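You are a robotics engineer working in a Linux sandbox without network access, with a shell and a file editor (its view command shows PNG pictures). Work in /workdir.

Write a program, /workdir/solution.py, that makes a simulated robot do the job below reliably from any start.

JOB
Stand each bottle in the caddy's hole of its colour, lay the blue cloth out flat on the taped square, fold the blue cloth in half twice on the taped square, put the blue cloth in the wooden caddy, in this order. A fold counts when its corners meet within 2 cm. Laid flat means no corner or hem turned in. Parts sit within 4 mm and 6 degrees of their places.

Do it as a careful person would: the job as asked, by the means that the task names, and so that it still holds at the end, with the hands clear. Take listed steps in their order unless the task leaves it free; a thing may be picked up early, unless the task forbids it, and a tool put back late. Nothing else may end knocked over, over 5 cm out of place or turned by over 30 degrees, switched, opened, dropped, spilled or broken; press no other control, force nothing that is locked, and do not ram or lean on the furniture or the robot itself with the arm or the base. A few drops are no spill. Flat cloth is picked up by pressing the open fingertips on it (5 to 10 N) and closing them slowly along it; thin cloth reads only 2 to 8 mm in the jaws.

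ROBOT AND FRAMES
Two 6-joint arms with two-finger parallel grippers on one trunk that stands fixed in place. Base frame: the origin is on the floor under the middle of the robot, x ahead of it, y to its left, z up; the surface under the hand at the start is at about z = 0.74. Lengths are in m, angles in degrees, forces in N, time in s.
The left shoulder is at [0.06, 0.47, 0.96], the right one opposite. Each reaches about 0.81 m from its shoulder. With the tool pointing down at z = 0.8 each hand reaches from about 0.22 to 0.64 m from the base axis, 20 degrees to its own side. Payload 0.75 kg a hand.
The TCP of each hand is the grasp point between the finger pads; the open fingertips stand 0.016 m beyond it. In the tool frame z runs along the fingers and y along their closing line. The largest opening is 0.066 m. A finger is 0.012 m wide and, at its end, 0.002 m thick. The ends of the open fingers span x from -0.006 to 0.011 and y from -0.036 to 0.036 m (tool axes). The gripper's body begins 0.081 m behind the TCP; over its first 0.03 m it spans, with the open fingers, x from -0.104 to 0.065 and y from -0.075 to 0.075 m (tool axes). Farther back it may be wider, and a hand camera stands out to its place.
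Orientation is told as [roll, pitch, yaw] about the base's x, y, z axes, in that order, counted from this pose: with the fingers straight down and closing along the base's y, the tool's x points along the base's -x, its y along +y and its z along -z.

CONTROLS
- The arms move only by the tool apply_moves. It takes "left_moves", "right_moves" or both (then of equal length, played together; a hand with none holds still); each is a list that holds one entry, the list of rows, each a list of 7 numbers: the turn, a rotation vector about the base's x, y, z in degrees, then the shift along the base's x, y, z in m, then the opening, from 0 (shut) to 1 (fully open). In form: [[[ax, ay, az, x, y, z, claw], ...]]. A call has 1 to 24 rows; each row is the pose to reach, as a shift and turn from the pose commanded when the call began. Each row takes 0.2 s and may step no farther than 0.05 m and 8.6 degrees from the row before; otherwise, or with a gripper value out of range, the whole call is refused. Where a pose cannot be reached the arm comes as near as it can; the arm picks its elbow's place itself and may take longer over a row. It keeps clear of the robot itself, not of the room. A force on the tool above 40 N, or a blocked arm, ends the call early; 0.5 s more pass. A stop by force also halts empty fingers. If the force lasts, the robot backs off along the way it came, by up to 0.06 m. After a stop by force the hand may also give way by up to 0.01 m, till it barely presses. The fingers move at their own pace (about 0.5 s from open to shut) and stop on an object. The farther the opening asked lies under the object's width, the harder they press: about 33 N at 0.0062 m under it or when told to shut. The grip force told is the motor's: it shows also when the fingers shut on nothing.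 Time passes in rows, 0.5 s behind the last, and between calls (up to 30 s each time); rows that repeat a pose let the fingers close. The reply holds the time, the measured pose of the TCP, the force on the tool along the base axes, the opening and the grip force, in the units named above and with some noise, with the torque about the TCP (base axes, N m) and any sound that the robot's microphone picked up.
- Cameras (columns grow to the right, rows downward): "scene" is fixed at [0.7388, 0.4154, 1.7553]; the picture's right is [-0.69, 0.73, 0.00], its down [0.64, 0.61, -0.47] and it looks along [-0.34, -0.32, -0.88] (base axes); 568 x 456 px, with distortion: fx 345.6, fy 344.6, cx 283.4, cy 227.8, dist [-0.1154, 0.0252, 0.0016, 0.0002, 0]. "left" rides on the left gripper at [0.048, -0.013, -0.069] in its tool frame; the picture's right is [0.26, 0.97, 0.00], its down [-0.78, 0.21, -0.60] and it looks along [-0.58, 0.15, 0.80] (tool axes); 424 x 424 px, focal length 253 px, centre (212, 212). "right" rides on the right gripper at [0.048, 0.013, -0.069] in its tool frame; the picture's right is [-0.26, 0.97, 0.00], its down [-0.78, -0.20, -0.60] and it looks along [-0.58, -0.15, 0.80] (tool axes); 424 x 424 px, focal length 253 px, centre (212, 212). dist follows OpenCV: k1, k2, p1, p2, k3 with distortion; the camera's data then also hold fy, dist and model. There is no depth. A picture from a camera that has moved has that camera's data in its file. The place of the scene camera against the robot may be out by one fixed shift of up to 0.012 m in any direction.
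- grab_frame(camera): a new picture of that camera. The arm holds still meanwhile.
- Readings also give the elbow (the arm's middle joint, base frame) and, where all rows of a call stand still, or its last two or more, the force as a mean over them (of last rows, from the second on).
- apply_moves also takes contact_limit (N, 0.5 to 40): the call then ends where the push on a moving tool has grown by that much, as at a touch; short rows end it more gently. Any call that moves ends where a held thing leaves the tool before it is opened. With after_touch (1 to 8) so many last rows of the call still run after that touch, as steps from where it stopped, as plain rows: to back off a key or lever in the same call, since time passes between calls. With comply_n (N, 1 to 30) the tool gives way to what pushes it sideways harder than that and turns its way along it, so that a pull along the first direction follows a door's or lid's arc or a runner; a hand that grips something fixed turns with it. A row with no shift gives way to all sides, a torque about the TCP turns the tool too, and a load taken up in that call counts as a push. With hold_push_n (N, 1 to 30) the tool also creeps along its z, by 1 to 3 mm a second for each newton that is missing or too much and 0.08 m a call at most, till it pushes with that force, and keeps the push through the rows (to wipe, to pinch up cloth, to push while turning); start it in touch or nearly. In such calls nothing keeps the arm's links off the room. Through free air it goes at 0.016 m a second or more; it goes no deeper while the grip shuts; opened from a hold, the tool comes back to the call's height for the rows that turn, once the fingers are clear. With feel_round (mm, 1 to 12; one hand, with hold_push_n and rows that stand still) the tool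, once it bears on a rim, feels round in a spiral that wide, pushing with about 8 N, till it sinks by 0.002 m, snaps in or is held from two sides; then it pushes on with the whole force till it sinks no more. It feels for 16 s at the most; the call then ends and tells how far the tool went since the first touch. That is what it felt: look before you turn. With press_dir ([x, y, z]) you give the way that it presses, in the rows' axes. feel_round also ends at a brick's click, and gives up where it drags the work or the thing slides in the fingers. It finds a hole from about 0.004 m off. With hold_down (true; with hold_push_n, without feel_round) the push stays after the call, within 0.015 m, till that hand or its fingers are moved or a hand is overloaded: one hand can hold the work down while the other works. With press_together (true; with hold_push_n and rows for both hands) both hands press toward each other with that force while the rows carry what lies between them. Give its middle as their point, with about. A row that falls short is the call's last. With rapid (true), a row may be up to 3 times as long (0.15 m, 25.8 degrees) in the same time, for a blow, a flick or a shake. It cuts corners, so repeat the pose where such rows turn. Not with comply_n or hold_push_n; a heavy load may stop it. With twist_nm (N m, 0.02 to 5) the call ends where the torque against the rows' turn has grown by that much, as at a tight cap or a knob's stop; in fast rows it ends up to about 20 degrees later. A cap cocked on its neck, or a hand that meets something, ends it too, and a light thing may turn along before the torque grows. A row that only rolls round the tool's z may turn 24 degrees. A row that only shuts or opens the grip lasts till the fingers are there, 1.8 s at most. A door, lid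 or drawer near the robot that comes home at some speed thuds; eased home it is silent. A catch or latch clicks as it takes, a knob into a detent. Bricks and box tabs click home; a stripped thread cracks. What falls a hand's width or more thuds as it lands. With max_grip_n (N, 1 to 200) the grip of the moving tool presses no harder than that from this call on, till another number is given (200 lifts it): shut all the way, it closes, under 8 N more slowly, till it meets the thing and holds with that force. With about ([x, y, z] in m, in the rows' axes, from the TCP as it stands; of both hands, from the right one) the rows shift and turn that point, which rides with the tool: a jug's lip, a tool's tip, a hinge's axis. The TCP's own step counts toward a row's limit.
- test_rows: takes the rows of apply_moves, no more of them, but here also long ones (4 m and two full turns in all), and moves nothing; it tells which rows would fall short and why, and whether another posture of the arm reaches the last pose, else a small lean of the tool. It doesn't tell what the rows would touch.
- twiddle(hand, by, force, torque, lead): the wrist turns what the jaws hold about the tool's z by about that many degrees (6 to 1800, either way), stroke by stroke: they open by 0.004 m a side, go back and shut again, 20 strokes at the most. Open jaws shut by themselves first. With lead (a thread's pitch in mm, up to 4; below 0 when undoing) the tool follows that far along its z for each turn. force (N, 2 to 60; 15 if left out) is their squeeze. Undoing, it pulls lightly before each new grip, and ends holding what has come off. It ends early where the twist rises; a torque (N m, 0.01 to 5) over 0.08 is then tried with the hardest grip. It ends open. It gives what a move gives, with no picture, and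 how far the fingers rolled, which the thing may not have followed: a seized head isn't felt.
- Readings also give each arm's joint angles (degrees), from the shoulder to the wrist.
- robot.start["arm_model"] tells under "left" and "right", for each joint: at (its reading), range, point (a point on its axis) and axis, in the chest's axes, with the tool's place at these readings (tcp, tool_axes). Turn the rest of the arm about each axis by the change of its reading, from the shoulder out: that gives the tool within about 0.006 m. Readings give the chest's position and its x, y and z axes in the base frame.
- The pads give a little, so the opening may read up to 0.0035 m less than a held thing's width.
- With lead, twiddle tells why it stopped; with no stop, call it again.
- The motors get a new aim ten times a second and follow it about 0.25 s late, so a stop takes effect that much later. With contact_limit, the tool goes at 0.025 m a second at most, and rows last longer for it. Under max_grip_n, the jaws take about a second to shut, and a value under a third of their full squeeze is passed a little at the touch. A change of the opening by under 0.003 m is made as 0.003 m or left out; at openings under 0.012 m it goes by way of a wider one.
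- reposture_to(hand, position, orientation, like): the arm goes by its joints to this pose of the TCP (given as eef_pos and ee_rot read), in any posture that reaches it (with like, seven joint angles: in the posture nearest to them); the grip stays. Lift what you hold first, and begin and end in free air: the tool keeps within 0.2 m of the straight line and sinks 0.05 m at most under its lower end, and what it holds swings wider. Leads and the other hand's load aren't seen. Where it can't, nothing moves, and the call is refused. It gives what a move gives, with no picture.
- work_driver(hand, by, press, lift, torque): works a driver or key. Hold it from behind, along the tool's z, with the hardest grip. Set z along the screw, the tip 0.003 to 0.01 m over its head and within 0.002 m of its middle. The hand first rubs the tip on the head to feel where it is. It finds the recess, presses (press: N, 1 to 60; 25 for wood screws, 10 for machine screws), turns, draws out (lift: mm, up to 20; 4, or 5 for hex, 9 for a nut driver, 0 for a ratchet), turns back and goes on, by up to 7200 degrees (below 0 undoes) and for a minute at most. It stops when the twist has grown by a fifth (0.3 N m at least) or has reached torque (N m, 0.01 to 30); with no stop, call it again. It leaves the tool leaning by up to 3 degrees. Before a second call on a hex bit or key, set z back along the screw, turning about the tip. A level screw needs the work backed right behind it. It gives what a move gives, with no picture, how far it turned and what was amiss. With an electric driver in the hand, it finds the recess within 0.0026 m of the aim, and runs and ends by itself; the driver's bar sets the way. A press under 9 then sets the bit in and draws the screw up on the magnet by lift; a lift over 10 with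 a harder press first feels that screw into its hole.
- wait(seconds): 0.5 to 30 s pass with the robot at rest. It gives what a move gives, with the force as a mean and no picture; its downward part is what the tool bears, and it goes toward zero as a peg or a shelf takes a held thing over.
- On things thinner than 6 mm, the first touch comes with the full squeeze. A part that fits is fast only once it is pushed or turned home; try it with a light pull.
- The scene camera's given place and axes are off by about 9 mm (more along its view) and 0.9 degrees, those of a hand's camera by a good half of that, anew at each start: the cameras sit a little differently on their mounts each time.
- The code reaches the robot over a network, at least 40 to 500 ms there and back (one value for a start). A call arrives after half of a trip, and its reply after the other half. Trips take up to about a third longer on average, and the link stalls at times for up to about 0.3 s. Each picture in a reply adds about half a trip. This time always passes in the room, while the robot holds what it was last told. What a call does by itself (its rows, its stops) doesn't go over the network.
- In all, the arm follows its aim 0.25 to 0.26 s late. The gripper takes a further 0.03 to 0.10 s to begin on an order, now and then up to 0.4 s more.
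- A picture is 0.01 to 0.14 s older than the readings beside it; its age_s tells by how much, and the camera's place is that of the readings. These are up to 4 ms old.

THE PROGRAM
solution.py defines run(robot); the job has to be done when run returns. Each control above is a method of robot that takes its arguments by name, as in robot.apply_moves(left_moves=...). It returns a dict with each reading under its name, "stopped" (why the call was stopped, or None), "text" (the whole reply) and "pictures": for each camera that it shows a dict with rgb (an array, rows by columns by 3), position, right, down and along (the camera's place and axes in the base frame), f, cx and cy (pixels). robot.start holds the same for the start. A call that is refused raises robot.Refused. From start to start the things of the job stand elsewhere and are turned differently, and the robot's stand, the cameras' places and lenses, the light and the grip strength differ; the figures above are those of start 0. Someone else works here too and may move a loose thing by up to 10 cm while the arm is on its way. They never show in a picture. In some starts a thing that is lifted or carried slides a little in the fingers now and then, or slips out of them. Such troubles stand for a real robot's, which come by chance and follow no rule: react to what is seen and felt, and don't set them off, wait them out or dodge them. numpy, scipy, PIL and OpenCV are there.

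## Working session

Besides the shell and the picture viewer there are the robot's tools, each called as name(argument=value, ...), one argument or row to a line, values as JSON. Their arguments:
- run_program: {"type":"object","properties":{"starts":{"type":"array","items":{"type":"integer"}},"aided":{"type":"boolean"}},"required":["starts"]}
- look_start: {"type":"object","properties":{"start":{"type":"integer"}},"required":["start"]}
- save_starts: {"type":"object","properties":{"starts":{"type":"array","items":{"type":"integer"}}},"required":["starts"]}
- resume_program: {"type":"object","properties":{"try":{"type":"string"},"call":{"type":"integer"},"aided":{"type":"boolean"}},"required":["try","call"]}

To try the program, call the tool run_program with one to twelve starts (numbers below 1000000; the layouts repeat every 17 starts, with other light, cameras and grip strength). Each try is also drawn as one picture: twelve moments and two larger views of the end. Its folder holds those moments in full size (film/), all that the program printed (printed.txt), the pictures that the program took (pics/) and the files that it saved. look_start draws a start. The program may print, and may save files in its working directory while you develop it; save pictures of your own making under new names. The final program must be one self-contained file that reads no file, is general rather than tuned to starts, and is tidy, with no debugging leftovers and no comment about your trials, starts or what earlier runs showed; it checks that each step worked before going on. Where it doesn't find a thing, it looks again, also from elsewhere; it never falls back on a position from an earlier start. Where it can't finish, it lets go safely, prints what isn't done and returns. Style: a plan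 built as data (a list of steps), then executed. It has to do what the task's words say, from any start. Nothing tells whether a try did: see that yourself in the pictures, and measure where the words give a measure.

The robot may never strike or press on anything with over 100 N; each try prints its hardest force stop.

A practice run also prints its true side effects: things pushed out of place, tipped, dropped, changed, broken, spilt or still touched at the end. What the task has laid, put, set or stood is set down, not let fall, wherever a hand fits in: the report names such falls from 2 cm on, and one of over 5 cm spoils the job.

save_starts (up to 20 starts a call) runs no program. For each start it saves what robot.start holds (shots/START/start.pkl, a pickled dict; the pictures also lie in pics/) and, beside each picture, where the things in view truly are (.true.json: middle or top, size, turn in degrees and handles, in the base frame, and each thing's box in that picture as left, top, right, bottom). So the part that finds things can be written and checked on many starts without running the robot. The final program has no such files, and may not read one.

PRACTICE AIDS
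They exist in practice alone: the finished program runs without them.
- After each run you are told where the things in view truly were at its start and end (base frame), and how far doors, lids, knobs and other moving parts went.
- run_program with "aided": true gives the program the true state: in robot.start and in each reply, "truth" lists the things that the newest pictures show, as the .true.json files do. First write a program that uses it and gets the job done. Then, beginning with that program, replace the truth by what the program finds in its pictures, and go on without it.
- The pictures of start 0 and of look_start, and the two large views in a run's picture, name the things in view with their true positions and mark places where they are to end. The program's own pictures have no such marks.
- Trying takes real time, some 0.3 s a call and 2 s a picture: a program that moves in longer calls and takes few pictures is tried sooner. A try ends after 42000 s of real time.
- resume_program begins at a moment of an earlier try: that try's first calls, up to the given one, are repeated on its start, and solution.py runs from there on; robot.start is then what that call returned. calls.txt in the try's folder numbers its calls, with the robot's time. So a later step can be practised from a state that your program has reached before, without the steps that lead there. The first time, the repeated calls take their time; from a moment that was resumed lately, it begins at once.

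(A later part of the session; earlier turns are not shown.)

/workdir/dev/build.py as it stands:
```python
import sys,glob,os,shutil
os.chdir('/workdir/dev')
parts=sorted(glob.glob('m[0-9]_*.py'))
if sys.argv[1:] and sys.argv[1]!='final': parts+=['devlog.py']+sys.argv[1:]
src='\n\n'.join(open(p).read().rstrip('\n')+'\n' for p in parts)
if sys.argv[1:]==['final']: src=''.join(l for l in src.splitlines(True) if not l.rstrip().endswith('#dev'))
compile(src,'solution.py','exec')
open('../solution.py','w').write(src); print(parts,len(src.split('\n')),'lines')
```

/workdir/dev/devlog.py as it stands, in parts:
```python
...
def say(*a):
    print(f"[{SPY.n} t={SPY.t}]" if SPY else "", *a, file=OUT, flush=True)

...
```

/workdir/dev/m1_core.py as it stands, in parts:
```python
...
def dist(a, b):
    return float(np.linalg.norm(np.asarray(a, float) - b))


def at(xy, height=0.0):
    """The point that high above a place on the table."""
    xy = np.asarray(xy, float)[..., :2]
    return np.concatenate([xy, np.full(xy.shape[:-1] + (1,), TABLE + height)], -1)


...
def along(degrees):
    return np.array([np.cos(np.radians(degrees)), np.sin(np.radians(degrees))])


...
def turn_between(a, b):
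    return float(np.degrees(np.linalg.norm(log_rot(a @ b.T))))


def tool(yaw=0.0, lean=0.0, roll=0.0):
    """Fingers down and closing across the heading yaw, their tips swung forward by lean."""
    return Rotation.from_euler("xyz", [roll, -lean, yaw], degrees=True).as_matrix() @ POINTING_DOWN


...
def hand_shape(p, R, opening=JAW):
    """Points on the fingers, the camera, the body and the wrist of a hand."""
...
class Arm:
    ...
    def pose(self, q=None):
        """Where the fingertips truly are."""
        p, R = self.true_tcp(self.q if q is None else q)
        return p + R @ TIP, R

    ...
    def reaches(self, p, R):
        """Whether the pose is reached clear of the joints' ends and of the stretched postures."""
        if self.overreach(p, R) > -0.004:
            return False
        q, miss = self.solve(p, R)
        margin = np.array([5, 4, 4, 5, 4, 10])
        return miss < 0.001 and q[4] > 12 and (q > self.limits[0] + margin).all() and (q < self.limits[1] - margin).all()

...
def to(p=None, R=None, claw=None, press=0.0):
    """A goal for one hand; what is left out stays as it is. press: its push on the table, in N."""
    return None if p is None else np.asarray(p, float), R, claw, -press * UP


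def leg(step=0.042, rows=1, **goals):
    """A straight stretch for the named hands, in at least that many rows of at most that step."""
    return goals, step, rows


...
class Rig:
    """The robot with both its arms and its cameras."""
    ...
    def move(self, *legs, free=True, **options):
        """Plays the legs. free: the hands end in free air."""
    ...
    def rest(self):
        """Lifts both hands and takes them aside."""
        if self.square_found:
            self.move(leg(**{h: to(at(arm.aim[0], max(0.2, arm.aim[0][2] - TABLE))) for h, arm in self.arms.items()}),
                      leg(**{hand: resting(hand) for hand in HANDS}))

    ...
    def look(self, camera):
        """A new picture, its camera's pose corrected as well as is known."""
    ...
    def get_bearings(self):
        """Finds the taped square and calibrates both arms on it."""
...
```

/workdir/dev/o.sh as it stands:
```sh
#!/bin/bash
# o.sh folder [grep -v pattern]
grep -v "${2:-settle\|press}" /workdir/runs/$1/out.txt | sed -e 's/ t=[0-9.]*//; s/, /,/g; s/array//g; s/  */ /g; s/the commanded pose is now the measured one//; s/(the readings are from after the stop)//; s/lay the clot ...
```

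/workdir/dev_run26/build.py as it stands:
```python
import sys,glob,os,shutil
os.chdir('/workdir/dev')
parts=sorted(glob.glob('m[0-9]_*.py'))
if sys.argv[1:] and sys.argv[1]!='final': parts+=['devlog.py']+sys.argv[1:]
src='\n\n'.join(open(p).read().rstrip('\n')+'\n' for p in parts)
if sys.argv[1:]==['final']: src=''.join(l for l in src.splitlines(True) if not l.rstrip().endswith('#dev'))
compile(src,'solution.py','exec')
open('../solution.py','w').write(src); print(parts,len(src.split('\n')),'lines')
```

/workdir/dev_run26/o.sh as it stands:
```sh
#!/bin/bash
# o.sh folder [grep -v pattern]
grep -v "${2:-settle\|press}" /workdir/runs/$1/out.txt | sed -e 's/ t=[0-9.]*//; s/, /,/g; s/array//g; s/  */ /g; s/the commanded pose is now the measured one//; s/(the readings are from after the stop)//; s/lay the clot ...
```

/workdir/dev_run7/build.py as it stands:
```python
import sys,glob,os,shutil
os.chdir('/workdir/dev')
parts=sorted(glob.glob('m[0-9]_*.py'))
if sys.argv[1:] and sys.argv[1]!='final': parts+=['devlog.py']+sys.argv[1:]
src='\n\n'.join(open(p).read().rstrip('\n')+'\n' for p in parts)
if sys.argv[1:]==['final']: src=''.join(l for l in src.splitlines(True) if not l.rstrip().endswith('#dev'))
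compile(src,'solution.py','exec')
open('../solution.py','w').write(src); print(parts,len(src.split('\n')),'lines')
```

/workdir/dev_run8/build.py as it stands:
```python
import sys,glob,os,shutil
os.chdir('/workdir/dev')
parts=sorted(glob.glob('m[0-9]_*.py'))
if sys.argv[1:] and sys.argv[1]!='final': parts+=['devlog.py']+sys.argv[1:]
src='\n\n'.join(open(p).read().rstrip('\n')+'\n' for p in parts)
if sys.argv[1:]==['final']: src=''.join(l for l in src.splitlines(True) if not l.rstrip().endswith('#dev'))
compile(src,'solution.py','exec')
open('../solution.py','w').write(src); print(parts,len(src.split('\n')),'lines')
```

```bash
cd /workdir/dev; sed -n 270,530p m5_cloth.py; cat mock.py
```

```text
            if not heap.found:
                raise Trouble("the cloth is not where it was")
            pinch = self.middle_pinch(heap)
        say("FETCH", pinch.hand, pinch.place)  #dev
        self.rig.move(leg(**{pinch.hand: to(at(pinch.place, HOVER), pinch.R, 1.0)}))
        self.take(pinch)
        self.heap_on_square(pinch.hand)

    # Opening it up.

    def trail(self, hand):
        """Lets the cloth hang from one hand and draws it out across the square; the other hand then looks."""
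        other, side = OTHER[hand], SIDE[hand]
        start, end = np.array([-0.18, -0.14 * side]), np.array([0.11, 0.17 * side])
        way = unit(end - start)
        R = tool(heading(way) - 90 * side)
        self.rig.move(leg(**{hand: to(at((self.arms[hand].aim[0][:2] + start) / 2, 0.25)), other: resting(other)}),
                      leg(**{hand: to(at(start, HANG), R)}), leg(rows=3, **{hand: to()}),
                      leg(0.035, **{hand: to(at(end - 0.11 * way, 0.04))}), leg(0.03, **{hand: to(at(end, 0.02))}))
        self.check_holds([hand])
        self.rig.move(leg(**{other: overlooking(other)}), leg(**{other: to()}))
        outline = Outline([self.rig.look(other)])
        SPY.log[-1]["tag"] = "trail"  #dev
        return outline

    def tip_pinches(self, hand, vertex):
        """The pinches at a pointed place, each with how little it is liked."""
        return [(pinch.awkwardness + abs(turn) / 25 + 1.5 * (pinch.sense != SIDE[hand]), pinch) for turn in (0, -25, 25)
                for pinch in self.pinches(hand, vertex.place, along(heading(vertex.outward) + turn), TUNE["tip_bite"], vertex=vertex)]

    def first_hold(self, outline):
        options = [(min(vertex.unlike_corner, 6.0) + cost / 2 + self.chance.random(), pinch)
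                   for vertex in sorted(outline.vertices, key=lambda v: v.unlike_corner)[:5]
                   for hand in HANDS for cost, pinch in self.tip_pinches(hand, vertex)]
        return min(options, key=lambda option: option[0], default=(0, None))[1]

    def second_hold(self, holder, outline):
        """Where the free hand takes the trailing cloth, and how long the trail is."""
        p, R = holder.pose()
        length = np.linalg.norm(outline.points - p[:2], axis=1).max() if outline.found else 0.0
        options = []
        for vertex in outline.vertices:
            span, flaw = dist(vertex.place, p[:2]), min(vertex.unlike_corner, 4.0) / 2
            dislike = flaw + 60 * (length - span)
            if length > 0.29:
                dislike = min(dislike + 1.5, 2 * flaw + 60 * max(0.0, span - 0.265) + 100 * max(0.0, 0.21 - span))
            if dislike < 6:
                options += [(dislike + cost / 3, pinch) for cost, pinch in self.tip_pinches(OTHER[holder.name], vertex)
                            if cdist(pinch.shape, hand_shape(p, R)).min() > 0.035]
        if not options:
            raise Trouble("the trailing cloth shows no tip to take")
        return min(options, key=lambda option: option[0])[1], length

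    def open_up(self, held):
        """Passes the cloth from hand to hand by its lowest tip till both hold it far apart, and lays it out."""
        say("OPEN UP", held.hand, np.round(held.edge, 3), round(held.vertex.unlike_corner, 1))  #dev
        self.rig.move(leg(**{OTHER[held.hand]: resting(OTHER[held.hand])}))
        self.approach(held)
        self.take(held)
        for passes in range(4):
            second, length = self.second_hold(held.arm, self.trail(held.hand))
            report_hold(held); say("TRAIL", round(length, 3), (np.round(second.edge, 3), round(dist(second.edge, held.arm.pose()[0][:2]), 3), round(second.vertex.angle), round(second.vertex.unlike_corner, 1)))  #dev
            self.approach(second)
            self.take(second)
            if length > 0.24 or passes == 3:
                break
            self.let_go([held.hand])
            held = second
        carry = self.hang_taut(dict.fromkeys(HANDS, tool(0)), 0.36)
        self.rig.move(*self.draw_in(carry, 0.25, 0.0, 0.04, 0), carry.leg([0.11, 0], 0.03, 0), free=False)
        self.let_go(HANDS)

    def hang_taut(self, axes, widest):
        """Lets the cloth hang between both hands beyond the table's edge, and draws them apart till it is taut."""
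        rig, arms = self.rig, self.arms
        left, right = (arms[h].pose()[0][:2] for h in HANDS)
        width, turn, goal = dist(left, right) - 0.01, wrap(heading(left - right) - 90), np.array([TABLE_EDGE - 0.025, 0.0])

        def pair(middle, height, share=1.0):
            goals = {}
            for h in HANDS:
                p = at(middle + SIDE[h] * width / 2 * along(90 + (1 - share) * turn), height)
                spin = arms[h].yaw_of(at(goal), axes[h]) - arms[h].yaw_of(*arms[h].aim)
                goals[h] = to(p, between((*arms[h].aim, 0, 0), (p, axes[h], 0, 0), [share], spin)[0][1])
            return goals

        rig.move(leg(0.03, **pair((left + right) / 2, 0.14, 0.0)), leg(**pair((left + right) / 4 + 0.3 * goal, 0.24, 0.5)),
                 leg(**pair(0.6 * goal, 0.3)), leg(**pair(goal, 0.29)))
        while width < widest:
            self.check_holds(HANDS)
            width += 0.012
            rig.move(leg(rows=2, **pair(goal, 0.29)), free=False)
            reached = dist(*(arms[h].pose()[0] for h in HANDS))
            say("   stretch", round(width, 3), round(reached, 3), [arms[h].force.tolist() for h in HANDS], [arms[h].opening for h in HANDS])  #dev
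            if reached < width - 0.009:
                return Carry(arms.values(), 0, reached - 0.001 - width)
        return Carry(arms.values(), 0)

    def hem_pinches(self, left, right, outward, bite, inset):
        """The best two pinches for the hem between two corners, with how little they are liked; or None."""
        options = []
        for hand, corner, other in (("left", left, right), ("right", right, left)):
            inward = unit(other.place - corner.place)
            sense = 1 if wrap(heading(outward) - heading(inward)) > 0 else -1
            options.append(self.pinches(hand, corner.place + inset * inward, outward, bite, [sense], vertex=corner if inset == INSET else None))
        pairs = [(sum(abs(pinch.lean - 16) / 30 for pinch in pair), pair) for pair in product(*options)
                 if cdist(pair[0].shape, pair[1].shape).min() > 0.045]
        return min(pairs, key=lambda option: option[0], default=None)

    def best_hem(self, outline):
        """The two pinches for the likeliest hem that the hands can take, or None."""
        options, bite = [], self.chance.choice(TUNE["bites"])
        inset = self.chance.choice(TUNE["insets"]) if outline.area > 0.6 * CLOTH.prod() else INSET
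        self.inset = inset
        for doubt, first, second in sorted(outline.hems(), key=lambda hem: hem[0])[:6]:
            outward = along(heading(second.place - first.place) - 90)
            best = self.hem_pinches(*sorted((first, second), key=lambda vertex: -vertex.place[1]), outward, bite, inset)
            say("  hem", round(doubt, 1), np.round(first.place, 3), np.round(second.place, 3), best and (round(best[0], 1), [p.lean for p in best[1]]))  #dev
            if best:
                options.append((doubt + best[0] / 2 + (1 + self.spreads) * self.chance.random(), best[1]))
        return min(options, key=lambda option: option[0], default=(0, None))[1]

    def spread(self, pair):
        """Takes the cloth by the ends of one hem and lays it out."""
        say("SPREAD", round(self.inset * 1000), "bite", pair[0].bite, "sense", pair[0].sense, [np.round(p.edge, 3) for p in pair])  #dev
        self.approach(*pair)
        self.take(*pair)
        carry = self.hang_taut({p.hand: tool(-90 * SIDE[p.hand], max(p.lean, 8)) for p in pair}, 0.277 - 2 * self.inset)
        depth = np.clip(CLOTH.sum() - dist(*(arm.pose()[0] for arm in self.arms.values())) - 2 * self.inset, *CLOTH)
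        end = depth - CLOTH.mean() / 2 - pair[0].bite - 0.005
        self.rig.move(*self.draw_in(carry, 0.25, 0.0, 0.045, 25), carry.leg([end - 0.008, 0], 0.045, 0, 25, 0.02),
                      carry.leg([end, 0], 0.035, 0, 25, 0.012), free=False)
        [self.rig.look(h, "laid") for h in HANDS]  #dev
        self.let_go(HANDS)

    def is_flat(self):
        outline, slack = self.outline(), 0.007 + 0.001 * min(self.near_misses, 4)
        flat = outline.found and outline.is_spread(slack) and outline.gaps.max() < 0.005 + slack and outline.is_on_square()
        if flat:
            self.flat_sides = outline.sides
        return flat

    def flatten(self):
        """Does the next thing toward a cloth that lies flat on the square."""
        outline = self.outline()
        if outline.area < HEAP_AREA or np.abs(outline.centre).max() > SQUARE_HALF.min():
            return self.fetch()
        self.near_misses += outline.is_spread(0.015)
        pair = (self.spreads < 4 or outline.is_spread(0.015)) and outline.area > 0.42 * CLOTH.prod() and self.best_hem(outline)
        self.spreads = self.spreads + 1 if pair else 0
        if pair:
            return self.spread(pair)
        held = self.first_hold(outline)
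        return self.open_up(held) if held else self.fetch()

    # Folding: the line of the fold is pinched up and lifted, so that the two halves hang together.

    def fold_once(self):
        say("FOLD 1", TUNE["fold"])  #dev
        outline = self.outline()
        near_right, far_right, far_left, near_left = outline.box
        left, right = (near_left + far_left) / 2, (near_right + far_right) / 2
        across = unit(left - right)
        leans = {"P": (0, 24), "Q": (16, 16)}[TUNE["fold"]]
        pair = (RidgePinch(self.arms["left"], left, across, heading(-across), leans[0], 1),
                RidgePinch(self.arms["right"], right, -across, heading(across), leans[1], 1))
        self.approach(*pair)
        self.take(*pair)
        length, ahead = (outline.sides[0] - RIDGE) / 2, outline.sides[0] / 4 - RIDGE / 2 + 0.004
        if TUNE["fold"] == "P":
            carry, way = Carry(self.arms.values(), heading(across) + 90, 0.004), 120
            end = np.array([-0.015, 0.02]) + ahead * along(way)
            self.rig.move(*carry.hoist(length + 0.025, end - 0.16 * along(way), way))
            self.rig.look("scene", "hang"); say("   hang", cloth_mm(), spread_of())  #dev
            self.check_holds(HANDS)
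            stations = ((0.16, length + 0.012, 0), (0.07, length - 0.016, 0), (0.05, 0.68 * length, 6), (0.018, 0.3 * length, 16), (0, 0.008, 20))
            self.rig.move(*(carry.leg(end - back * along(way), height, way, tilt, 0.016) for back, height, tilt in stations), free=False)
        else:
            carry, way = Carry(self.arms.values(), heading(across) - 90, 0.004), -TUNE["theta"]
            centre = np.array([-0.166 + 0.064 * np.cos(np.radians(way)) - 0.137 * np.sin(np.radians(way)), -0.022])
            end, on = centre + ahead * along(way), np.array([TABLE_EDGE + length, -0.025])
            self.rig.move(*carry.hoist(0.14, np.array([TABLE_EDGE - 0.033, on[1]]), 0, 25))
            self.rig.move(*self.draw_in(carry, length, on[1], 0.02, 25),
                          *(carry.leg(on + s * (end - on), 0.02, s * way, 25, 0.018) for s in (0.3, 0.6, 0.94)),
                          carry.leg(end, 0.008, way, 25, 0.008), free=False)
        self.let_go(HANDS)

    def is_folded(self, parts):
        outline = self.outline()
        excess = np.sort(outline.sides) - np.sort(self.flat_sides / parts) if outline.found else np.ones(2)
        return (np.abs(excess) < 0.013).all() and outline.area > 0.85 * outline.sides.prod()

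    def is_halved(self):
        return self.is_folded([2, 1])

    def fold_twice(self):
        outline = self.outline()
        middles = (outline.box + np.roll(outline.box, 1, 0)) / 2
        ends = middles[::2] if dist(*middles[::2]) < dist(*middles[1::2]) else middles[1::2]
        left, right = sorted(ends, key=lambda end: end @ [1, -1])
        across = unit(left - right)
        width = TUNE["ridge2"]
        pair = (RidgePinch(self.arms["left"], left, across, heading(-across), TUNE["leans"][0], 2, width),
                RidgePinch(self.arms["right"], right, -across, heading(-across), TUNE["leans"][1], 2, width))
        hems = pair[TUNE["fold"] == "P"]
        hems.force = TUNE["forces"][min(self.thin_ridges, 2)]
        if self.thin_ridges < 2:
            hems.least = DOUBLE
        say("FOLD 2", np.round(left, 3), np.round(right, 3), round(heading(-across)), hems.force)  #dev
        self.approach(*pair)
        self.thin_ridges += 1
        self.take(*pair)
        self.thin_ridges = 0
        length, carry = (outline.sides.max() - width) / 2, Carry(self.arms.values(), heading(across) - 90, 0.004)
        self.rig.move(*carry.hoist(length + 0.03, np.array([TABLE_EDGE - 0.033, 0.0]), 0, 25))
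        self.rig.move(*self.draw_in(carry, length, 0.0, 0.022, 25), carry.leg([-0.006, 0], 0.022, 0, 25, 0.018),
                      carry.leg([0, 0], 0.011, 0, 25, 0.008), free=False)
        self.let_go(HANDS)

    def is_quartered(self):
        return self.is_folded([2, 2])

    # Putting it away.

    def stow(self):
        """Takes the folded cloth by its last fold and draws it over the caddy's rim into the tray."""
        say("STOW")  #dev
        outline, caddy = self.outline(), self.bottles.caddy
        near_right, far_right, far_left, near_left = outline.box
        edge, outward = (far_left + far_right) / 2, unit(far_right - near_right)
        pinch = easiest(self.pinches("right", edge, outward, TUNE["stow_bite"], [-1], layers=4, margin=0.01))
        pinch.sweep = TUNE["sweep"]
        self.rig.move(leg(left=resting("left")))
        self.approach(pinch)
        self.take(pinch)
        length, way = outline.sides[0] - pinch.bite, caddy.yaw - 90
        carry = Carry([pinch.arm], heading(outward))

        def station(advance, height, tilt, step=0.016):
            return carry.leg(caddy.tray + advance * along(way), height, way, tilt, step)

        # The bend that takes the cloth, trailing on the table, to the front of the tray.
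        ends = np.array([carry.middle, carry.middle + 0.07 * outward, caddy.tray - 0.33 * along(way), caddy.tray - 0.2 * along(way)])
        bend = [carry.leg(np.array([(1 - s) ** 3, 3 * s * (1 - s) ** 2, 3 * s * s * (1 - s), s ** 3]) @ ends, 0.028,
                          carry.way + (way - carry.way) * s ** 1.5, min(25, 80 * s), 0.016) for s in np.linspace(0.1, 1, 10)]
        self.rig.move(*bend, station(-0.15, RIM + 0.033, 25))
        self.rig.look("scene", "hang"); self.rig.look("right", "hangr"); say("   hang", cloth_mm(), spread_of())  #dev
        self.check_holds(["right"])
        self.rig.move(station(-0.09, RIM + 0.033, 25), station(-0.03, 0.042, 25), station(length / 2 - 0.016, 0.03, 25),
                      station(length / 2 - 0.008, CADDY_FLOOR + 0.01, 25, 0.008), free=False)
        self.let_go(["right"])

    def is_stowed(self):
        if self.seen_at == self.rig.moves and self.is_quartered() and self.outline().is_on_square():
            return False
        caddy = self.bottles.caddy
        self.rig.move(leg(right=to(at(caddy.tray, 0.2), tool(caddy.yaw), 1.0)), leg(rows=2, right=to()))
        outline = Outline([self.rig.look("right")], caddy.tray, 0.2, CADDY_FLOOR + 4 * LAYER)
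        SPY.log[-1]["tag"] = "end"; say("END", cloth_mm(), spread_of(), outline.found and (np.round(outline.sides, 3), np.round(outline.gaps, 3)))  #dev
        return outline.area > HEAP_AREA and caddy.in_tray(outline.points, 0.004).all()
"""dry run of solution.py on a kinematic stand-in with drawn pictures: catches exceptions, refused rows and unreachable poses"""
import sys,pickle,os,inspect
import numpy as np, cv2
os.chdir('/workdir/tmp')
g={}; exec(compile(open('/workdir/solution.py').read(),'solution.py','exec'),g)
from scipy.spatial.transform import Rotation as Ro
start=pickle.load(open('/workdir/runs/006_start0/calls.pkl','rb'))['start']
arms={h:g['Arm'](h,start,g['Calibration']()) for h in g['HANDS']}
O=np.array([0.432,0]); at=g['at']; CIRC=g['COMPASS']
COL=dict(white=(200,200,200),violet=(90,40,130),teal=(20,140,140),black=(30,30,30))
s=0.1345
SHAPES=dict(heap=[(.12,.25),(.22,.24),(.25,.36),(.13,.38)],mid=[(-.06,-.05),(.05,-.07),(.09,.06),(-.03,.08)],kite=[(.11,.17),(-.1,.0),(-.125,-.08),(-.04,-.1)],
  fold=[(.1,.156),(-.125,.016),(.015,-.21),(.1,-.156)],skew=[(-.15,-.12),(.11,-.16),(.15,.1),(-.11,.14)],flat=[(-s-.01,-s),(s-.01,-s),(s-.01,s),(-s-.01,s)],half=[(-s-.01,-s),(-.01,-s),(-.01,s),(-s-.01,s)],quarter=[(-s-.01,-s),(-.01,-s),(-.01,0),(-s-.01,0)],
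  curl=[(-s-.01,-s+.025),(-s+.015,-s),(s-.01,-s),(s-.01,s),(-s-.01,s)],tray=[(-.02,-.415),(.11,-.415),(.11,-.285),(-.02,-.285)])
def rect(c,t,w,l): return [tuple(np.array(c)+a*w/2*g['along'](-t)+b*l/2*g['along'](90-t)) for a,b in ((-1,-1),(1,-1),(1,1),(-1,1))]
SHAPES.update(halfP=rect((-.015,.02),60,.13,.27),halfQ=rect((-.055,-.022),22,.13,.27),quarter=rect((-.05,0),0,.138,.13))
class Mock:
    class Refused(Exception): pass
    def __init__(s):
        s.start=start; s.t=0; s.cmd={h:a.told for h,a in arms.items()}; s.claw={h:1 for h in arms}; s.k=0; s.turned=False; s.held=None; s.shape='heap'; s.low=dict.fromkeys(arms,0); s.f=dict.fromkeys(arms,0)
        s.b={x['name'].split()[0]:np.r_[np.array(x['centre'][:2])-O,0] for x in start['truth'] if 'bottle' in x['name']}
    def tips(s,h): p,R=arms[h].forward(arms[h].q)[:2]; return p+R@g['TIP']-[*O,0.74]
    def reply(s,text=''):
        r=dict(t=round(s.t,1),stopped=None,text=text)
        for h,a in arms.items():
            p,R=a.forward(a.q)[:2]
            r.update({h+'_eef_pos':p,h+'_ee_rot':Ro.from_matrix(R@g['POINTING_DOWN']).as_euler('xyz',degrees=True),h+'_joint angles':np.insert(a.q,2,0),h+'_opening':max(0.033 if s.held and h=='right' else 0.0035,s.claw[h]*0.066),h+'_force':[0,0,s.f[h]],h+'_grip_force':10*(s.claw[h]<0.3)})
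        return r
    def apply_moves(s,**k):
        text=''; stack=[f.function for f in inspect.stack(0)]
        for h,a in arms.items():
            if h+'_moves' not in k: continue
            rows=np.array(k[h+'_moves'][0]); assert len(rows)<=24; p0,R0=s.cmd[h]; p1,R1=p0,R0; n=len(rows)
            for row in rows:
                p,R=p0+row[3:6],g['exp_rot'](np.radians(row[:3]))@R0
                f=3 if k.get('rapid') else 1
                assert g['dist'](p,p1)<=0.05*f and g['turn_between'](R,R1)<=8.6*f; p1,R1=p,R
                last=a.q; q,m=a.inverse(p,R,a.q+g['SAG']+g['FRICTION']*np.sign(0)); q=q-g['SAG']; FR=np.array([.2,1.0,.55,.15,.3,.25]); a.q=np.clip(a.q,q-FR,q+FR)
                if m>0.003: text=f'{h} out of reach {p} {q.round()}'
                if np.abs(a.q-last).max()>30*f: text=f'{h} jump {last.round()} {q.round()}'
                z=s.tips(h)[2]; s.f[h]=0
                if z<0:
                    pp,RR=a.forward(a.q)[:2]; a.q=a.inverse(pp-[0,0,z],RR,a.q)[0]; s.f[h]=3-400*z
                if h=='right':
                    t=s.tips(h)
                    if s.held and row[6]>0.6: s.b[s.held][2]=0.005; s.held=None
                    if s.held: s.b[s.held]=t-[0,0,0.046]
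                    elif row[6]<0.3: s.held=next((c for c,b in s.b.items() if np.hypot(*(b-t)[:2])<0.01 and t[2]<0.07),None)
            s.cmd[h]=p,R; s.claw[h]=row[6]
        if 'trail' in stack: s.shape='kite'
        if ('release' in stack or 'let_go' in stack) and 'stand_next' not in stack:
            for fn,shape in (('fetch','mid'),('open_up','fold'),('spread','curl' if s.shape=='fold' or s.shape=='curl' and not s.turned else 'flat'),('fold_once','half'+g['TUNE']['fold']),('fold_twice','quarter'),('stow','tray')):
                if fn in stack: s.shape=shape
        if 'approach' in stack: s.turned=s.shape in ('curl','flat')
        s.t+=0.2*n+0.7; return s.reply(text)
    def wait(s,seconds): s.t+=seconds; return s.reply()
    def grab_frame(s,camera):
        s.k+=1; s.t+=0.4; pic=dict(start['pictures'][camera])
        if camera!='scene':
            a=arms[camera]; p,R=a.forward(a.q)[:2]; Rc=R@a.mount[1]
            pic.update(position=p+R@a.mount[0],right=Rc[:,0],down=Rc[:,1],along=Rc[:,2])
        v=g['View'](pic); H,W=v.rgb.shape[:2]; P=v.hit(np.stack(np.meshgrid(np.arange(W*1.),np.arange(H*1.)),-1))
        im=np.full((H,W,3),120,np.uint8); x,y=np.abs(P[...,0]-0.432),np.abs(P[...,1])
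        im[(x<.17)&(y<.19)&((x>.15)|(y>.17))]=(220,215,170)
        def fill(pts,col):
            pts=np.array(pts,float).reshape(-1,3)+[*O,0]
            if ((pts-v.p)@v.R[:,2]).min()>0.01: cv2.fillConvexPoly(im,cv2.convexHull((np.clip(v.project(pts),-3000,3000)*16).astype(np.int32)),col,cv2.LINE_AA,4)
        Q=v.hit(np.stack(np.meshgrid(np.arange(W*1.),np.arange(H*1.)),-1),0.032); im[(np.abs(Q[...,0]-0.447)<.118)&(np.abs(Q[...,1]+.35)<.118)]=(200,160,100)
        for k,c in enumerate(('black','teal','violet','white')): fill(at([-0.0675,-0.35+(k-1.5)*0.0557]+0.0235*CIRC,0.032),COL[c]); fill(at([-0.0675,-0.35+(k-1.5)*0.0557]+0.019*CIRC,0.032),(70,60,50))
        m=np.zeros((H,W),np.uint8); sh=np.array(SHAPES[s.shape])+O; ins=np.ones((H,W),bool)
        for a_,b_ in zip(sh,np.roll(sh,-1,0)): ins&=((b_-a_)[0]*(P[...,1]-a_[1])-(b_-a_)[1]*(P[...,0]-a_[0]))>0
        im[ins]=(45,80,125)
        for c,b in sorted(s.b.items(),key=lambda e:-np.linalg.norm(e[1][:2]+O-v.p[:2])):
            fill([at(b[:2]+0.017*CIRC,z) for z in (b[2] if not (0.002<b[2]<0.032 and abs(b[0]+0.0675)<0.004) else 0.032,b[2]+0.066)],COL[c]); fill([at(b[:2]+0.0105*CIRC,b[2]+z) for z in (0.077,0.089)],(245,245,245)); fill([at(b[:2]+r*CIRC,b[2]+z) for r,z in ((0.004,0.09),(0.002,0.108))],(205,205,205))
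        pic['rgb']=im
        return dict(pictures={camera:pic},truth=start['truth'],text='')
g['run'](Mock())
```

```bash
cd /workdir/dev; cat t56.py; cat t52.py; cat e11.py | head -40
```

```text
from dl import *
D=pickle.load(open('/workdir/runs/028_start36/calls.pkl','rb'))
cal=Calibration(); arms={h:Arm(h,D['start'],cal) for h in HANDS}
for bx in (-0.432,-0.445,-0.495):
    cal.rough_stand=np.array([bx,0,0.]); print('base',bx)
    for th in (22,30,38,46,54,60):
        W,L=0.137,0.277
        c=np.array([-0.166+W/2*np.cos(np.radians(th))+L/2*np.sin(np.radians(th)), -0.18+L/2*np.cos(np.radians(th))+W/2*np.sin(np.radians(th))])
        row=[]
        for ll,rl in ((30,-22),(36,-16),(40,-12)):
            pl,pr=c-(W/2-0.02)*along(-th),c+(W/2-0.02)*along(-th)
            Rl,Rr=tool(-th,ll),tool(-th,rl)
            cl=cdist(hand_shape(at(c-0.044*along(-th)),Rl,0.039),hand_shape(at(c+0.044*along(-th)),Rr,0.039)).min()
            row.append(f"{ll}/{rl}: over {arms['right'].overreach(at(pr),Rr)*1000:4.0f} ok {int(arms['left'].reaches(at(pl),Rl))}{int(arms['right'].reaches(at(pr),Rr))} cl {cl*1000:.0f}")
        print(th,np.round(c,3),' | '.join(row))
from dl import *
import glob
for f in sorted(glob.glob(f'/workdir/runs/{int(sys.argv[1]):03d}_start*')):
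    s=f.split('start')[-1]; L=load(sys.argv[1],s)
    for a,b in zip(L,L[1:]):
        if a['tag']=='surveyl':
            c=b['truth'].get('blue cloth')
            if not c or c['lies_open']<0.85: continue
            o=Outline([view_of(a),view_of(b)])
            C=np.array(c['own_corners'])-b['origin']-[0,0,TABLE]
            k=[np.argmin(np.linalg.norm(C[:,:2]-q,axis=1)) for q in o.box]
            print(s,b['n'],c['lies_open'],np.round(o.sides*1000).astype(int),'fill %.3f'%(o.area/o.sides.prod()),'area %.3f'%(o.area/CLOTH.prod()),'ext',np.round(np.r_[o.points.min(0),o.points.max(0)]*1000).astype(int),'gaps',np.round(o.gaps*1000).astype(int),'true',np.round(np.linalg.norm(C[k,:2]-o.box,axis=1)*1000).astype(int),'z',np.round(C[k,2]*1000).astype(int))
@harness
def run(robot):
    rig = Rig(robot)
    rig.get_bearings()
    sets = {"f2q": dict(left=((-0.08, 0.0), -40, 30), right=((0.0, -0.07), -40, -16)),
            "f1": dict(left=((0.0, 0.115), -90, 16), right=((0.0, -0.115), 90, 16)),
            "hem": dict(left=((-0.11, 0.12), -90, 16), right=((-0.11, -0.12), 90, 16)),
            "x": dict(left=((-0.05, 0.12), 0, 8), right=((-0.05, -0.12), 0, 8))}
    for name, hands in sets.items():
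        def goals(roll, h, push=0.0):
            return {k: to(at(p, h + 0.033 * abs(np.sin(np.radians(roll)))), tilted(tool(yaw, lean), yaw + 90, roll), 1.0, push) for k, (p, yaw, lean) in hands.items()}
        rig.move(leg(**goals(0, 0.09)), leg(**goals(0, 0.09)))
        for h in HANDS: rig.look(h)
        for roll in (3, -3, 1.5, -1.5, 0, 3, -3):
            rig.move(leg(0.03, **goals(roll, 0.02)), leg(0.01, **goals(roll, 0.007)))
            for F in (10, 20):
                rig.move(leg(**goals(roll, 0)), leg(rows=2, **goals(roll, 0, F)), leg(rows=2, **goals(roll, 0, F)), free=False)
                row = []
                for h in HANDS:
                    a = rig.arms[h]; p, R = a.true_tcp(a.q)
                    z = (p + TIP_CORNERS @ R.T)[:, 2] - TABLE
                    row += [np.degrees(np.arcsin(R[2, 1])), z[:2].min() * 1000, z[2:].min() * 1000, a.force[2], np.array(SPY.last[h + "_torque"]) @ R[:, 0]]
                say("TOUCH", name, roll, F, *np.round(row, 3))
        rig.move(leg(**goals(0, 0.09)))
    rig.rest()
```

```bash
cd /workdir/dev; python3 t52.py 28 | cut -c1-170 | head -70
```

```text
36 206 0.98 [257 273] fill 0.956 area 0.958 ext [-129 -131  132  145] gaps [ 4 10  8 22] true [ 1 11  4 20] z [ 4 16  1 20]
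36 231 0.99 [256 275] fill 0.970 area 0.974 ext [-119 -132  137  143] gaps [ 6  7 13  5] true [ 2  5 10  1] z [1 7 1 1]
36 257 0.98 [255 276] fill 0.964 area 0.964 ext [-139 -148  133  146] gaps [ 7 14  7 10] true [ 5 13  3  7] z [ 9 17  1  9]
36 286 0.98 [256 274] fill 0.961 area 0.962 ext [-137 -140  138  156] gaps [ 7  3 16  7] true [ 5  2 15  3] z [1 1 1 2]
36 313 0.98 [257 277] fill 0.966 area 0.980 ext [-128 -143  138  136] gaps [ 3 15  5 11] true [ 2 21  6 11] z [ 9 17 11  9]
36 499 0.88 [241 260] fill 0.954 area 0.850 ext [-132 -129  120  127] gaps [ 4  9  4 14] true [ 2 25 33 11] z [ 1 28  8  1]
36 520 0.86 [242 255] fill 0.947 area 0.834 ext [-124 -131  118  125] gaps [ 5  6 13 13] true [ 1 34 43 11] z [ 1 13  9  1]
38 213 0.93 [271 252] fill 0.925 area 0.902 ext [-108 -113  164  140] gaps [ 7  9 22 16] true [ 2  3 19 15] z [1 2 3 1]
38 243 0.96 [273 254] fill 0.951 area 0.941 ext [-137 -145  141  111] gaps [ 8  6 14  7] true [ 7  2 12  4] z [6 2 1 1]
38 274 0.99 [275 255] fill 0.956 area 0.954 ext [-162 -147  122  125] gaps [ 5 16  3  9] true [ 4 13  1  5] z [1 3 3 1]
38 304 0.98 [277 254] fill 0.961 area 0.964 ext [-146 -132  144  145] gaps [11  6 13  4] true [10  3 10  1] z [ 6  2 10  1]
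38 505 0.98 [256 275] fill 0.966 area 0.970 ext [-123 -138  133  137] gaps [ 5 13  4  9] true [ 2 12  2  6] z [3 5 5 6]
39 223 1.0 [257 276] fill 0.953 area 0.964 ext [-119 -147  165  150] gaps [ 4 13 11 17] true [ 0 16  8 18] z [ 2 10 13 12]
39 242 0.95 [256 273] fill 0.917 area 0.915 ext [-136 -125  120  152] gaps [ 4 12 10 38] true [ 3 15 13 36] z [ 3 10 11 17]
39 272 1.0 [257 276] fill 0.963 area 0.974 ext [-123 -125  142  160] gaps [ 7  3 14 10] true [ 5  1 14  8] z [1 3 6 1]
40 233 0.98 [256 275] fill 0.965 area 0.968 ext [-127 -141  130  134] gaps [7 8 8 4] true [7 6 5 2] z [ 1 11  1  4]
41 336 0.88 [241 257] fill 0.970 area 0.857 ext [-127 -140  122  123] gaps [ 5  4 11  4] true [ 1 29 40  2] z [ 7 11 30  7]
41 365 1.0 [273 256] fill 0.972 area 0.969 ext [-172 -125  126  155] gaps [ 6  5 11  6] true [ 3  1 10  4] z [6 1 1 2]
41 382 0.98 [278 254] fill 0.954 area 0.958 ext [-174 -136  120  136] gaps [ 4  9 13 10] true [ 3  8 13  5] z [5 1 1 1]
41 445 0.85 [271 253] fill 0.847 area 0.827 ext [ -99 -108  174  182] gaps [ 5 20 79 16] true [  2  30 133  11] z [7 1 5 1]
41 473 1.0 [275 255] fill 0.972 area 0.970 ext [-157 -118  125  148] gaps [12  4  9  5] true [10  4  5  3] z [12  1  1  4]
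42 184 0.98 [255 275] fill 0.975 area 0.974 ext [-128 -123  131  152] gaps [5 6 7 5] true [1 4 5 0] z [6 1 3 1]
43 235 0.96 [252 274] fill 0.966 area 0.950 ext [-116 -145  151  137] gaps [ 7 19 10 10] true [ 5 18  5  6] z [10  1  1 14]
43 265 0.99 [258 274] fill 0.964 area 0.972 ext [-125 -131  134  145] gaps [22  7  9  7] true [16  5  4  2] z [21  4  1  1]
43 486 0.98 [256 273] fill 0.955 area 0.951 ext [-122 -163  150  131] gaps [13 12  6 22] true [11 11  4 34] z [12 11  8 12]
44 255 0.99 [258 274] fill 0.968 area 0.975 ext [-143 -160  133  136] gaps [5 8 6 8] true [0 5 4 6] z [1 1 1 1]
45 341 0.99 [279 257] fill 0.964 area 0.983 ext [-143 -120  136  136] gaps [ 9  6 13  3] true [ 6  1 13  1] z [11  1 12  1]
45 369 0.96 [274 255] fill 0.950 area 0.946 ext [-160 -120  116  142] gaps [ 7 14  4 14] true [ 1 10  3  8] z [1 1 5 1]
45 397 1.0 [276 257] fill 0.971 area 0.982 ext [-147 -136  139  127] gaps [10  9 16  5] true [ 8  8 22  3] z [12 10  9  1]
45 413 0.93 [274 251] fill 0.917 area 0.901 ext [-166 -150  104  110] gaps [34  9 17  7] true [32  9 21  7] z [14  9  9  1]
45 442 0.89 [274 253] fill 0.887 area 0.876 ext [-120 -130  147  138] gaps [ 8 51  6 16] true [ 5 97  5 15] z [ 1 14 16  1]
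46 189 0.99 [274 255] fill 0.968 area 0.965 ext [-132 -156  165  119] gaps [ 5 12 21  8] true [ 1 16 21  4] z [ 1 10 15  1]
46 218 1.0 [276 255] fill 0.973 area 0.975 ext [-171 -131  115  133] gaps [ 9  4  6 13] true [8 1 3 9] z [1 1 6 1]
46 234 0.93 [268 256] fill 0.935 area 0.913 ext [-136 -123  132  133] gaps [15 24  7 12] true [16 25  5  9] z [1 1 3 1]
46 252 0.95 [267 256] fill 0.944 area 0.922 ext [-129 -120  141  140] gaps [10 25 15 11] true [ 9 25 17  7] z [ 1  1 12  1]
46 282 1.0 [275 257] fill 0.967 area 0.972 ext [-156 -138  129  133] gaps [ 8  9  6 14] true [6 5 5 9] z [1 1 6 1]
46 458 0.99 [276 255] fill 0.966 area 0.970 ext [-149 -129  148  147] gaps [ 8 10 12 15] true [ 5  7  9 16] z [10  1  3 11]
47 269 1.0 [274 257] fill 0.972 area 0.975 ext [-158 -109  130  160] gaps [12  6 11  5] true [12  5  9  1] z [11  3  1  1]
47 296 1.0 [277 256] fill 0.967 area 0.981 ext [-147 -128  131  131] gaps [13  6 24  5] true [14  2 29  0] z [11  1  1  1]
47 326 0.99 [277 255] fill 0.963 area 0.970 ext [-142 -166  156  116] gaps [ 7 16  3 23] true [ 1 16  0 22] z [ 1  1  3 21]
47 353 0.99 [275 255] fill 0.967 area 0.965 ext [-140 -111  158  173] gaps [15  6 18  6] true [16  1 12  1] z [16  1  1  9]
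47 383 0.98 [275 255] fill 0.970 area 0.969 ext [-116 -150  159  105] gaps [ 3 14 10 22] true [ 1 15  7 16] z [ 2  4  1 22]
47 414 1.0 [278 256] fill 0.965 area 0.976 ext [-147 -142  136  123] gaps [16  5 10  5] true [17  3  8  2] z [16  4  3  5]
47 444 0.99 [275 256] fill 0.968 area 0.970 ext [-125 -146  156  111] gaps [ 6 18  8  7] true [ 1 22  3  5] z [1 4 1 1]
47 473 0.99 [277 257] fill 0.961 area 0.973 ext [-141 -131  143  140] gaps [15  6 16  5] true [16  4 20  2] z [15  1 13  7]
47 506 0.99 [277 259] fill 0.959 area 0.981 ext [-145 -160  142  108] gaps [ 5 11  6 12] true [3 7 3 9] z [7 1 5 1]
```

```bash
cd /workdir/dev; cat > e12.py <<'EOF'
@harness
def run(robot):
    rig = Rig(robot)
    rig.get_bearings()
    c, th = np.array([-0.07, -0.05]), 28
    for facing in (0, 1):
        for total in (56, 52, 48, 44, 40, 36, 32):
            ll, rl = total * 0.62, total * 0.38
            Rl, Rr = tool(-th, ll), tool(180 - th, rl) if facing else tool(-th, -rl)
            pl, pr = at(c - 0.044 * along(-th), 0.03), at(c + 0.044 * along(-th), 0.03)
            model = cdist(hand_shape(pl, Rl, 0.039), hand_shape(pr, Rr, 0.039)).min()
            try:
                if total == 56:
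                    rig.move(leg(left=to(pl + [-0.05, 0.1, 0.1], Rl, 0.6), right=to(pr + [0.03, -0.12, 0.1], Rr, 0.6)))
                rig.move(leg(0.01, left=to(pl, Rl), right=to(pr, Rr)), leg(rows=2, left=to(), right=to()), free=False)
            except Stopped as e:
                say("stopped", e); break
            say("LEAN", facing, total, "model", round(model * 1000), [(np.round((a.pose()[0] - a.aim[0]) * 1000, 1).tolist(), round(turn_between(a.pose()[1], a.aim[1]), 1), a.force.tolist()) for a in rig.arms.values()], rig.arms["right"].reaches(pr, Rr))
            if max(dist(a.pose()[0], a.aim[0]) for a in rig.arms.values()) > 0.012: break
        rig.look("scene")
        rig.move(leg(left=to(pl + [-0.05, 0.1, 0.1]), right=to(pr + [0.03, -0.12, 0.1])))
        rig.rest()
EOF
python3 build.py e12.py
```

```text
['m1_core.py', 'm2_see_bottles.py', 'm3_see_cloth.py', 'm4_bottles.py', 'm5_cloth.py', 'm6_plan.py', 'devlog.py', 'e12.py'] 2077 lines
```

run_program(
  starts=[0],
  aided=true,
)

```text
start 0: the program ran to its end; ended at 47 s after 31 calls; force stops 0; side effects: none; picture: runs/030_start0/film.png
truly, at the start (base frame, m): white squeeze bottle middle [0.373, -0.534, 0.794], turned 179.0 degrees; violet squeeze bottle middle [0.285, -0.23, 0.794], turned 158.0 degrees; teal squeeze bottle middle [0.278, -0.46, 0.794], turned 123.0 degrees; black squeeze bottle middle [0.276, -0.34, 0.794], turned 120.0 degrees; blue cloth middle [0.598, 0.306, 0.754], its own corners [[0.627, 0.316, 0.741], [0.674, 0.26, 0.743], [0.549, 0.376, 0.774], [0.543, 0.421, 0.741]], 31% lying open; taped square top [0.432, 0.0, 0.74], turned -90.0 degrees; wooden caddy top [0.475, -0.35, 0.745], turned -90.0 degrees; yellow t-shirt middle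 [0.367, 0.338, 0.762], its own corners (two of the hem, then the upper outer ends) [[0.344, 0.389, 0.743], [0.373, 0.334, 0.742], [0.305, 0.306, 0.741], [0.482, 0.382, 0.741]], the middle of its top edge [0.402, 0.293, 0.742], 22% lying open; wooden caddy middle [0.447, -0.35, 0.756], turned -90.0 degrees
truly, at the end (base frame, m): white squeeze bottle middle [0.373, -0.534, 0.794], turned 179.0 degrees; violet squeeze bottle middle [0.285, -0.23, 0.794], turned 158.0 degrees; teal squeeze bottle middle [0.278, -0.46, 0.794], turned 123.0 degrees; black squeeze bottle middle [0.276, -0.34, 0.794], turned 120.0 degrees; blue cloth middle [0.598, 0.306, 0.754], its own corners [[0.627, 0.316, 0.741], [0.674, 0.26, 0.743], [0.549, 0.376, 0.774], [0.543, 0.421, 0.741]], 31% lying open; taped square top [0.432, 0.0, 0.74], turned -90.0 degrees; wooden caddy top [0.475, -0.35, 0.745], turned -90.0 degrees; canvas post middle [0.342, 0.506, 0.766], turned 180.0 degrees; yellow t-shirt middle [0.367, 0.338, 0.762], its own corners (two of the hem, then the upper outer ends) [[0.344, 0.389, 0.743], [0.373, 0.334, 0.742], [0.305, 0.306, 0.741], [0.482, 0.382, 0.741]], the middle of its top edge [0.402, 0.293, 0.742], 22% lying open; canvas post middle [0.392, 0.506, 0.766], turned 180.0 degrees; steel ball middle [0.342, 0.554, 0.76], turned 180.0 degrees; canvas post middle [0.442, 0.506, 0.766], turned 180.0 degrees; wooden caddy middle [0.447, -0.35, 0.756], turned -90.0 degrees; steel ball middle [0.392, 0.554, 0.76], turned 180.0 degrees; steel ball middle [0.442, 0.554, 0.76], turned 180.0 degrees; canvas post middle [0.492, 0.506, 0.766], turned 180.0 degrees
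```

```bash
cd /workdir/dev; ./o.sh 030_start0 | grep -v calibrated
```

```text
[15] LEAN 0 56 model 44 [([-1.1,2.2,-3.4],0.6,[-2.9,8.5,3.1]),([-0.6,0.4,-1.5],0.3,[-6.7,-6.7,1.8])] True
[16] LEAN 0 52 model 34 [([-0.9,1.9,-3.5],0.3,[-2.9,8.3,2.1]),([-1.4,-1.4,-5.7],0.7,[9.1,7.3,-2.2])] True
[17] LEAN 0 48 model 24 [([-0.8,2.5,-2.6],0.4,[-3.3,9.0,1.2]),([-2.6,-1.9,-8.6],1.0,[10.4,8.5,-3.3])] True
[18] LEAN 0 44 model 15 [([-0.9,1.9,-2.3],0.2,[-3.3,8.9,2.9]),([-2.3,-2.5,-8.9],1.1,[9.3,8.6,-2.9])] True
[19] LEAN 0 40 model 7 [([0.2,2.4,-3.5],0.3,[-4.4,10.0,2.2]),([-2.5,-2.0,-7.9],0.8,[7.3,6.5,-3.9])] True
[20] LEAN 0 36 model 8 [([0.1,2.2,-3.5],0.3,[-3.2,7.6,2.0]),([-2.3,-2.2,-7.8],1.0,[9.5,8.4,-2.8])] True
[21] LEAN 0 32 model 13 [([0.6,2.5,-3.4],0.4,[-4.8,10.6,2.2]),([-2.3,-2.5,-8.1],1.0,[7.0,6.7,-3.2])] True
[26] LEAN 1 56 model 13 [([-0.5,1.4,0.0],0.4,[-3.0,8.4,2.8]),([2.3,-1.3,-1.8],0.4,[-7.0,-6.4,2.1])] True
[27] LEAN 1 52 model 5 [([-3.2,1.0,-0.9],0.4,[-6.4,11.4,2.6]),([4.8,-4.5,-3.8],0.4,[11.1,3.7,-1.2])] True
[28] LEAN 1 48 model 6 [([-7.3,0.8,-3.8],0.5,[-11.0,15.4,2.6]),([10.1,-10.7,-6.3],0.6,[15.7,2.1,-2.6])] True
[31] real seconds 148
```

```bash
cd /workdir/dev; sed -i 's/for facing in (0, 1):/for facing, th in ((0, 22), (0, 0)):/; s/for total in (56, 52, 48, 44, 40, 36, 32):/for total in (56, 36, 32, 28, 24, 20, 16, 12, 8):/; s/rig.move(leg(0.01, left=to(pl, Rl), right=to(pr, Rr)), leg(rows=2, left=to(), right=to()), free=False)/rig.move(leg(0.01, left=to(pl + 0.012 * UP, Rl), right=to(pr + 0.012 * UP, Rr)), leg(0.006, left=to(pl, Rl), right=to(pr, Rr)), leg(rows=2, left=to(), right=to()), free=False)/' e12.py; sed -i 's/        rig.look("scene")/        rig.look("scene"); rig.look("left"); rig.look("right")/' e12.py; python3 build.py e12.py
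```

```text
['m1_core.py', 'm2_see_bottles.py', 'm3_see_cloth.py', 'm4_bottles.py', 'm5_cloth.py', 'm6_plan.py', 'devlog.py', 'e12.py'] 2077 lines
```

run_program(
  starts=[0],
  aided=true,
)

```text
start 0: the program ran to its end; ended at 63 s after 41 calls; force stops 0; side effects: none; picture: runs/031_start0/film.png
truly, at the start (base frame, m): white squeeze bottle middle [0.373, -0.534, 0.794], turned 179.0 degrees; violet squeeze bottle middle [0.285, -0.23, 0.794], turned 158.0 degrees; teal squeeze bottle middle [0.278, -0.46, 0.794], turned 123.0 degrees; black squeeze bottle middle [0.276, -0.34, 0.794], turned 120.0 degrees; blue cloth middle [0.598, 0.306, 0.754], its own corners [[0.627, 0.316, 0.741], [0.674, 0.26, 0.743], [0.549, 0.376, 0.774], [0.543, 0.421, 0.741]], 31% lying open; taped square top [0.432, 0.0, 0.74], turned -90.0 degrees; wooden caddy top [0.475, -0.35, 0.745], turned -90.0 degrees; yellow t-shirt middle [0.367, 0.338, 0.762], its own corners (two of the hem, then the upper outer ends) [[0.344, 0.389, 0.743], [0.373, 0.334, 0.742], [0.305, 0.306, 0.741], [0.482, 0.382, 0.741]], the middle of its top edge [0.402, 0.293, 0.742], 22% lying open; wooden caddy middle [0.447, -0.35, 0.756], turned -90.0 degrees
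truly, at the end (base frame, m): white squeeze bottle middle [0.373, -0.534, 0.794], turned 179.0 degrees; violet squeeze bottle middle [0.285, -0.23, 0.794], turned 158.0 degrees; teal squeeze bottle middle [0.278, -0.46, 0.794], turned 123.0 degrees; black squeeze bottle middle [0.276, -0.34, 0.794], turned 120.0 degrees; blue cloth middle [0.598, 0.306, 0.754], its own corners [[0.627, 0.316, 0.741], [0.674, 0.26, 0.743], [0.549, 0.376, 0.774], [0.543, 0.421, 0.741]], 31% lying open; taped square top [0.432, 0.0, 0.74], turned -90.0 degrees; wooden caddy top [0.475, -0.35, 0.745], turned -90.0 degrees; canvas post middle [0.342, 0.506, 0.766], turned 180.0 degrees; yellow t-shirt middle [0.367, 0.338, 0.762], its own corners (two of the hem, then the upper outer ends) [[0.344, 0.389, 0.743], [0.373, 0.334, 0.742], [0.305, 0.306, 0.741], [0.482, 0.382, 0.741]], the middle of its top edge [0.402, 0.293, 0.742], 22% lying open; canvas post middle [0.392, 0.506, 0.766], turned 180.0 degrees; steel ball middle [0.342, 0.554, 0.76], turned 180.0 degrees; canvas post middle [0.442, 0.506, 0.766], turned 180.0 degrees; wooden caddy middle [0.447, -0.35, 0.756], turned -90.0 degrees; steel ball middle [0.392, 0.554, 0.76], turned 180.0 degrees; steel ball middle [0.442, 0.554, 0.76], turned 180.0 degrees; canvas post middle [0.492, 0.506, 0.766], turned 180.0 degrees
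```

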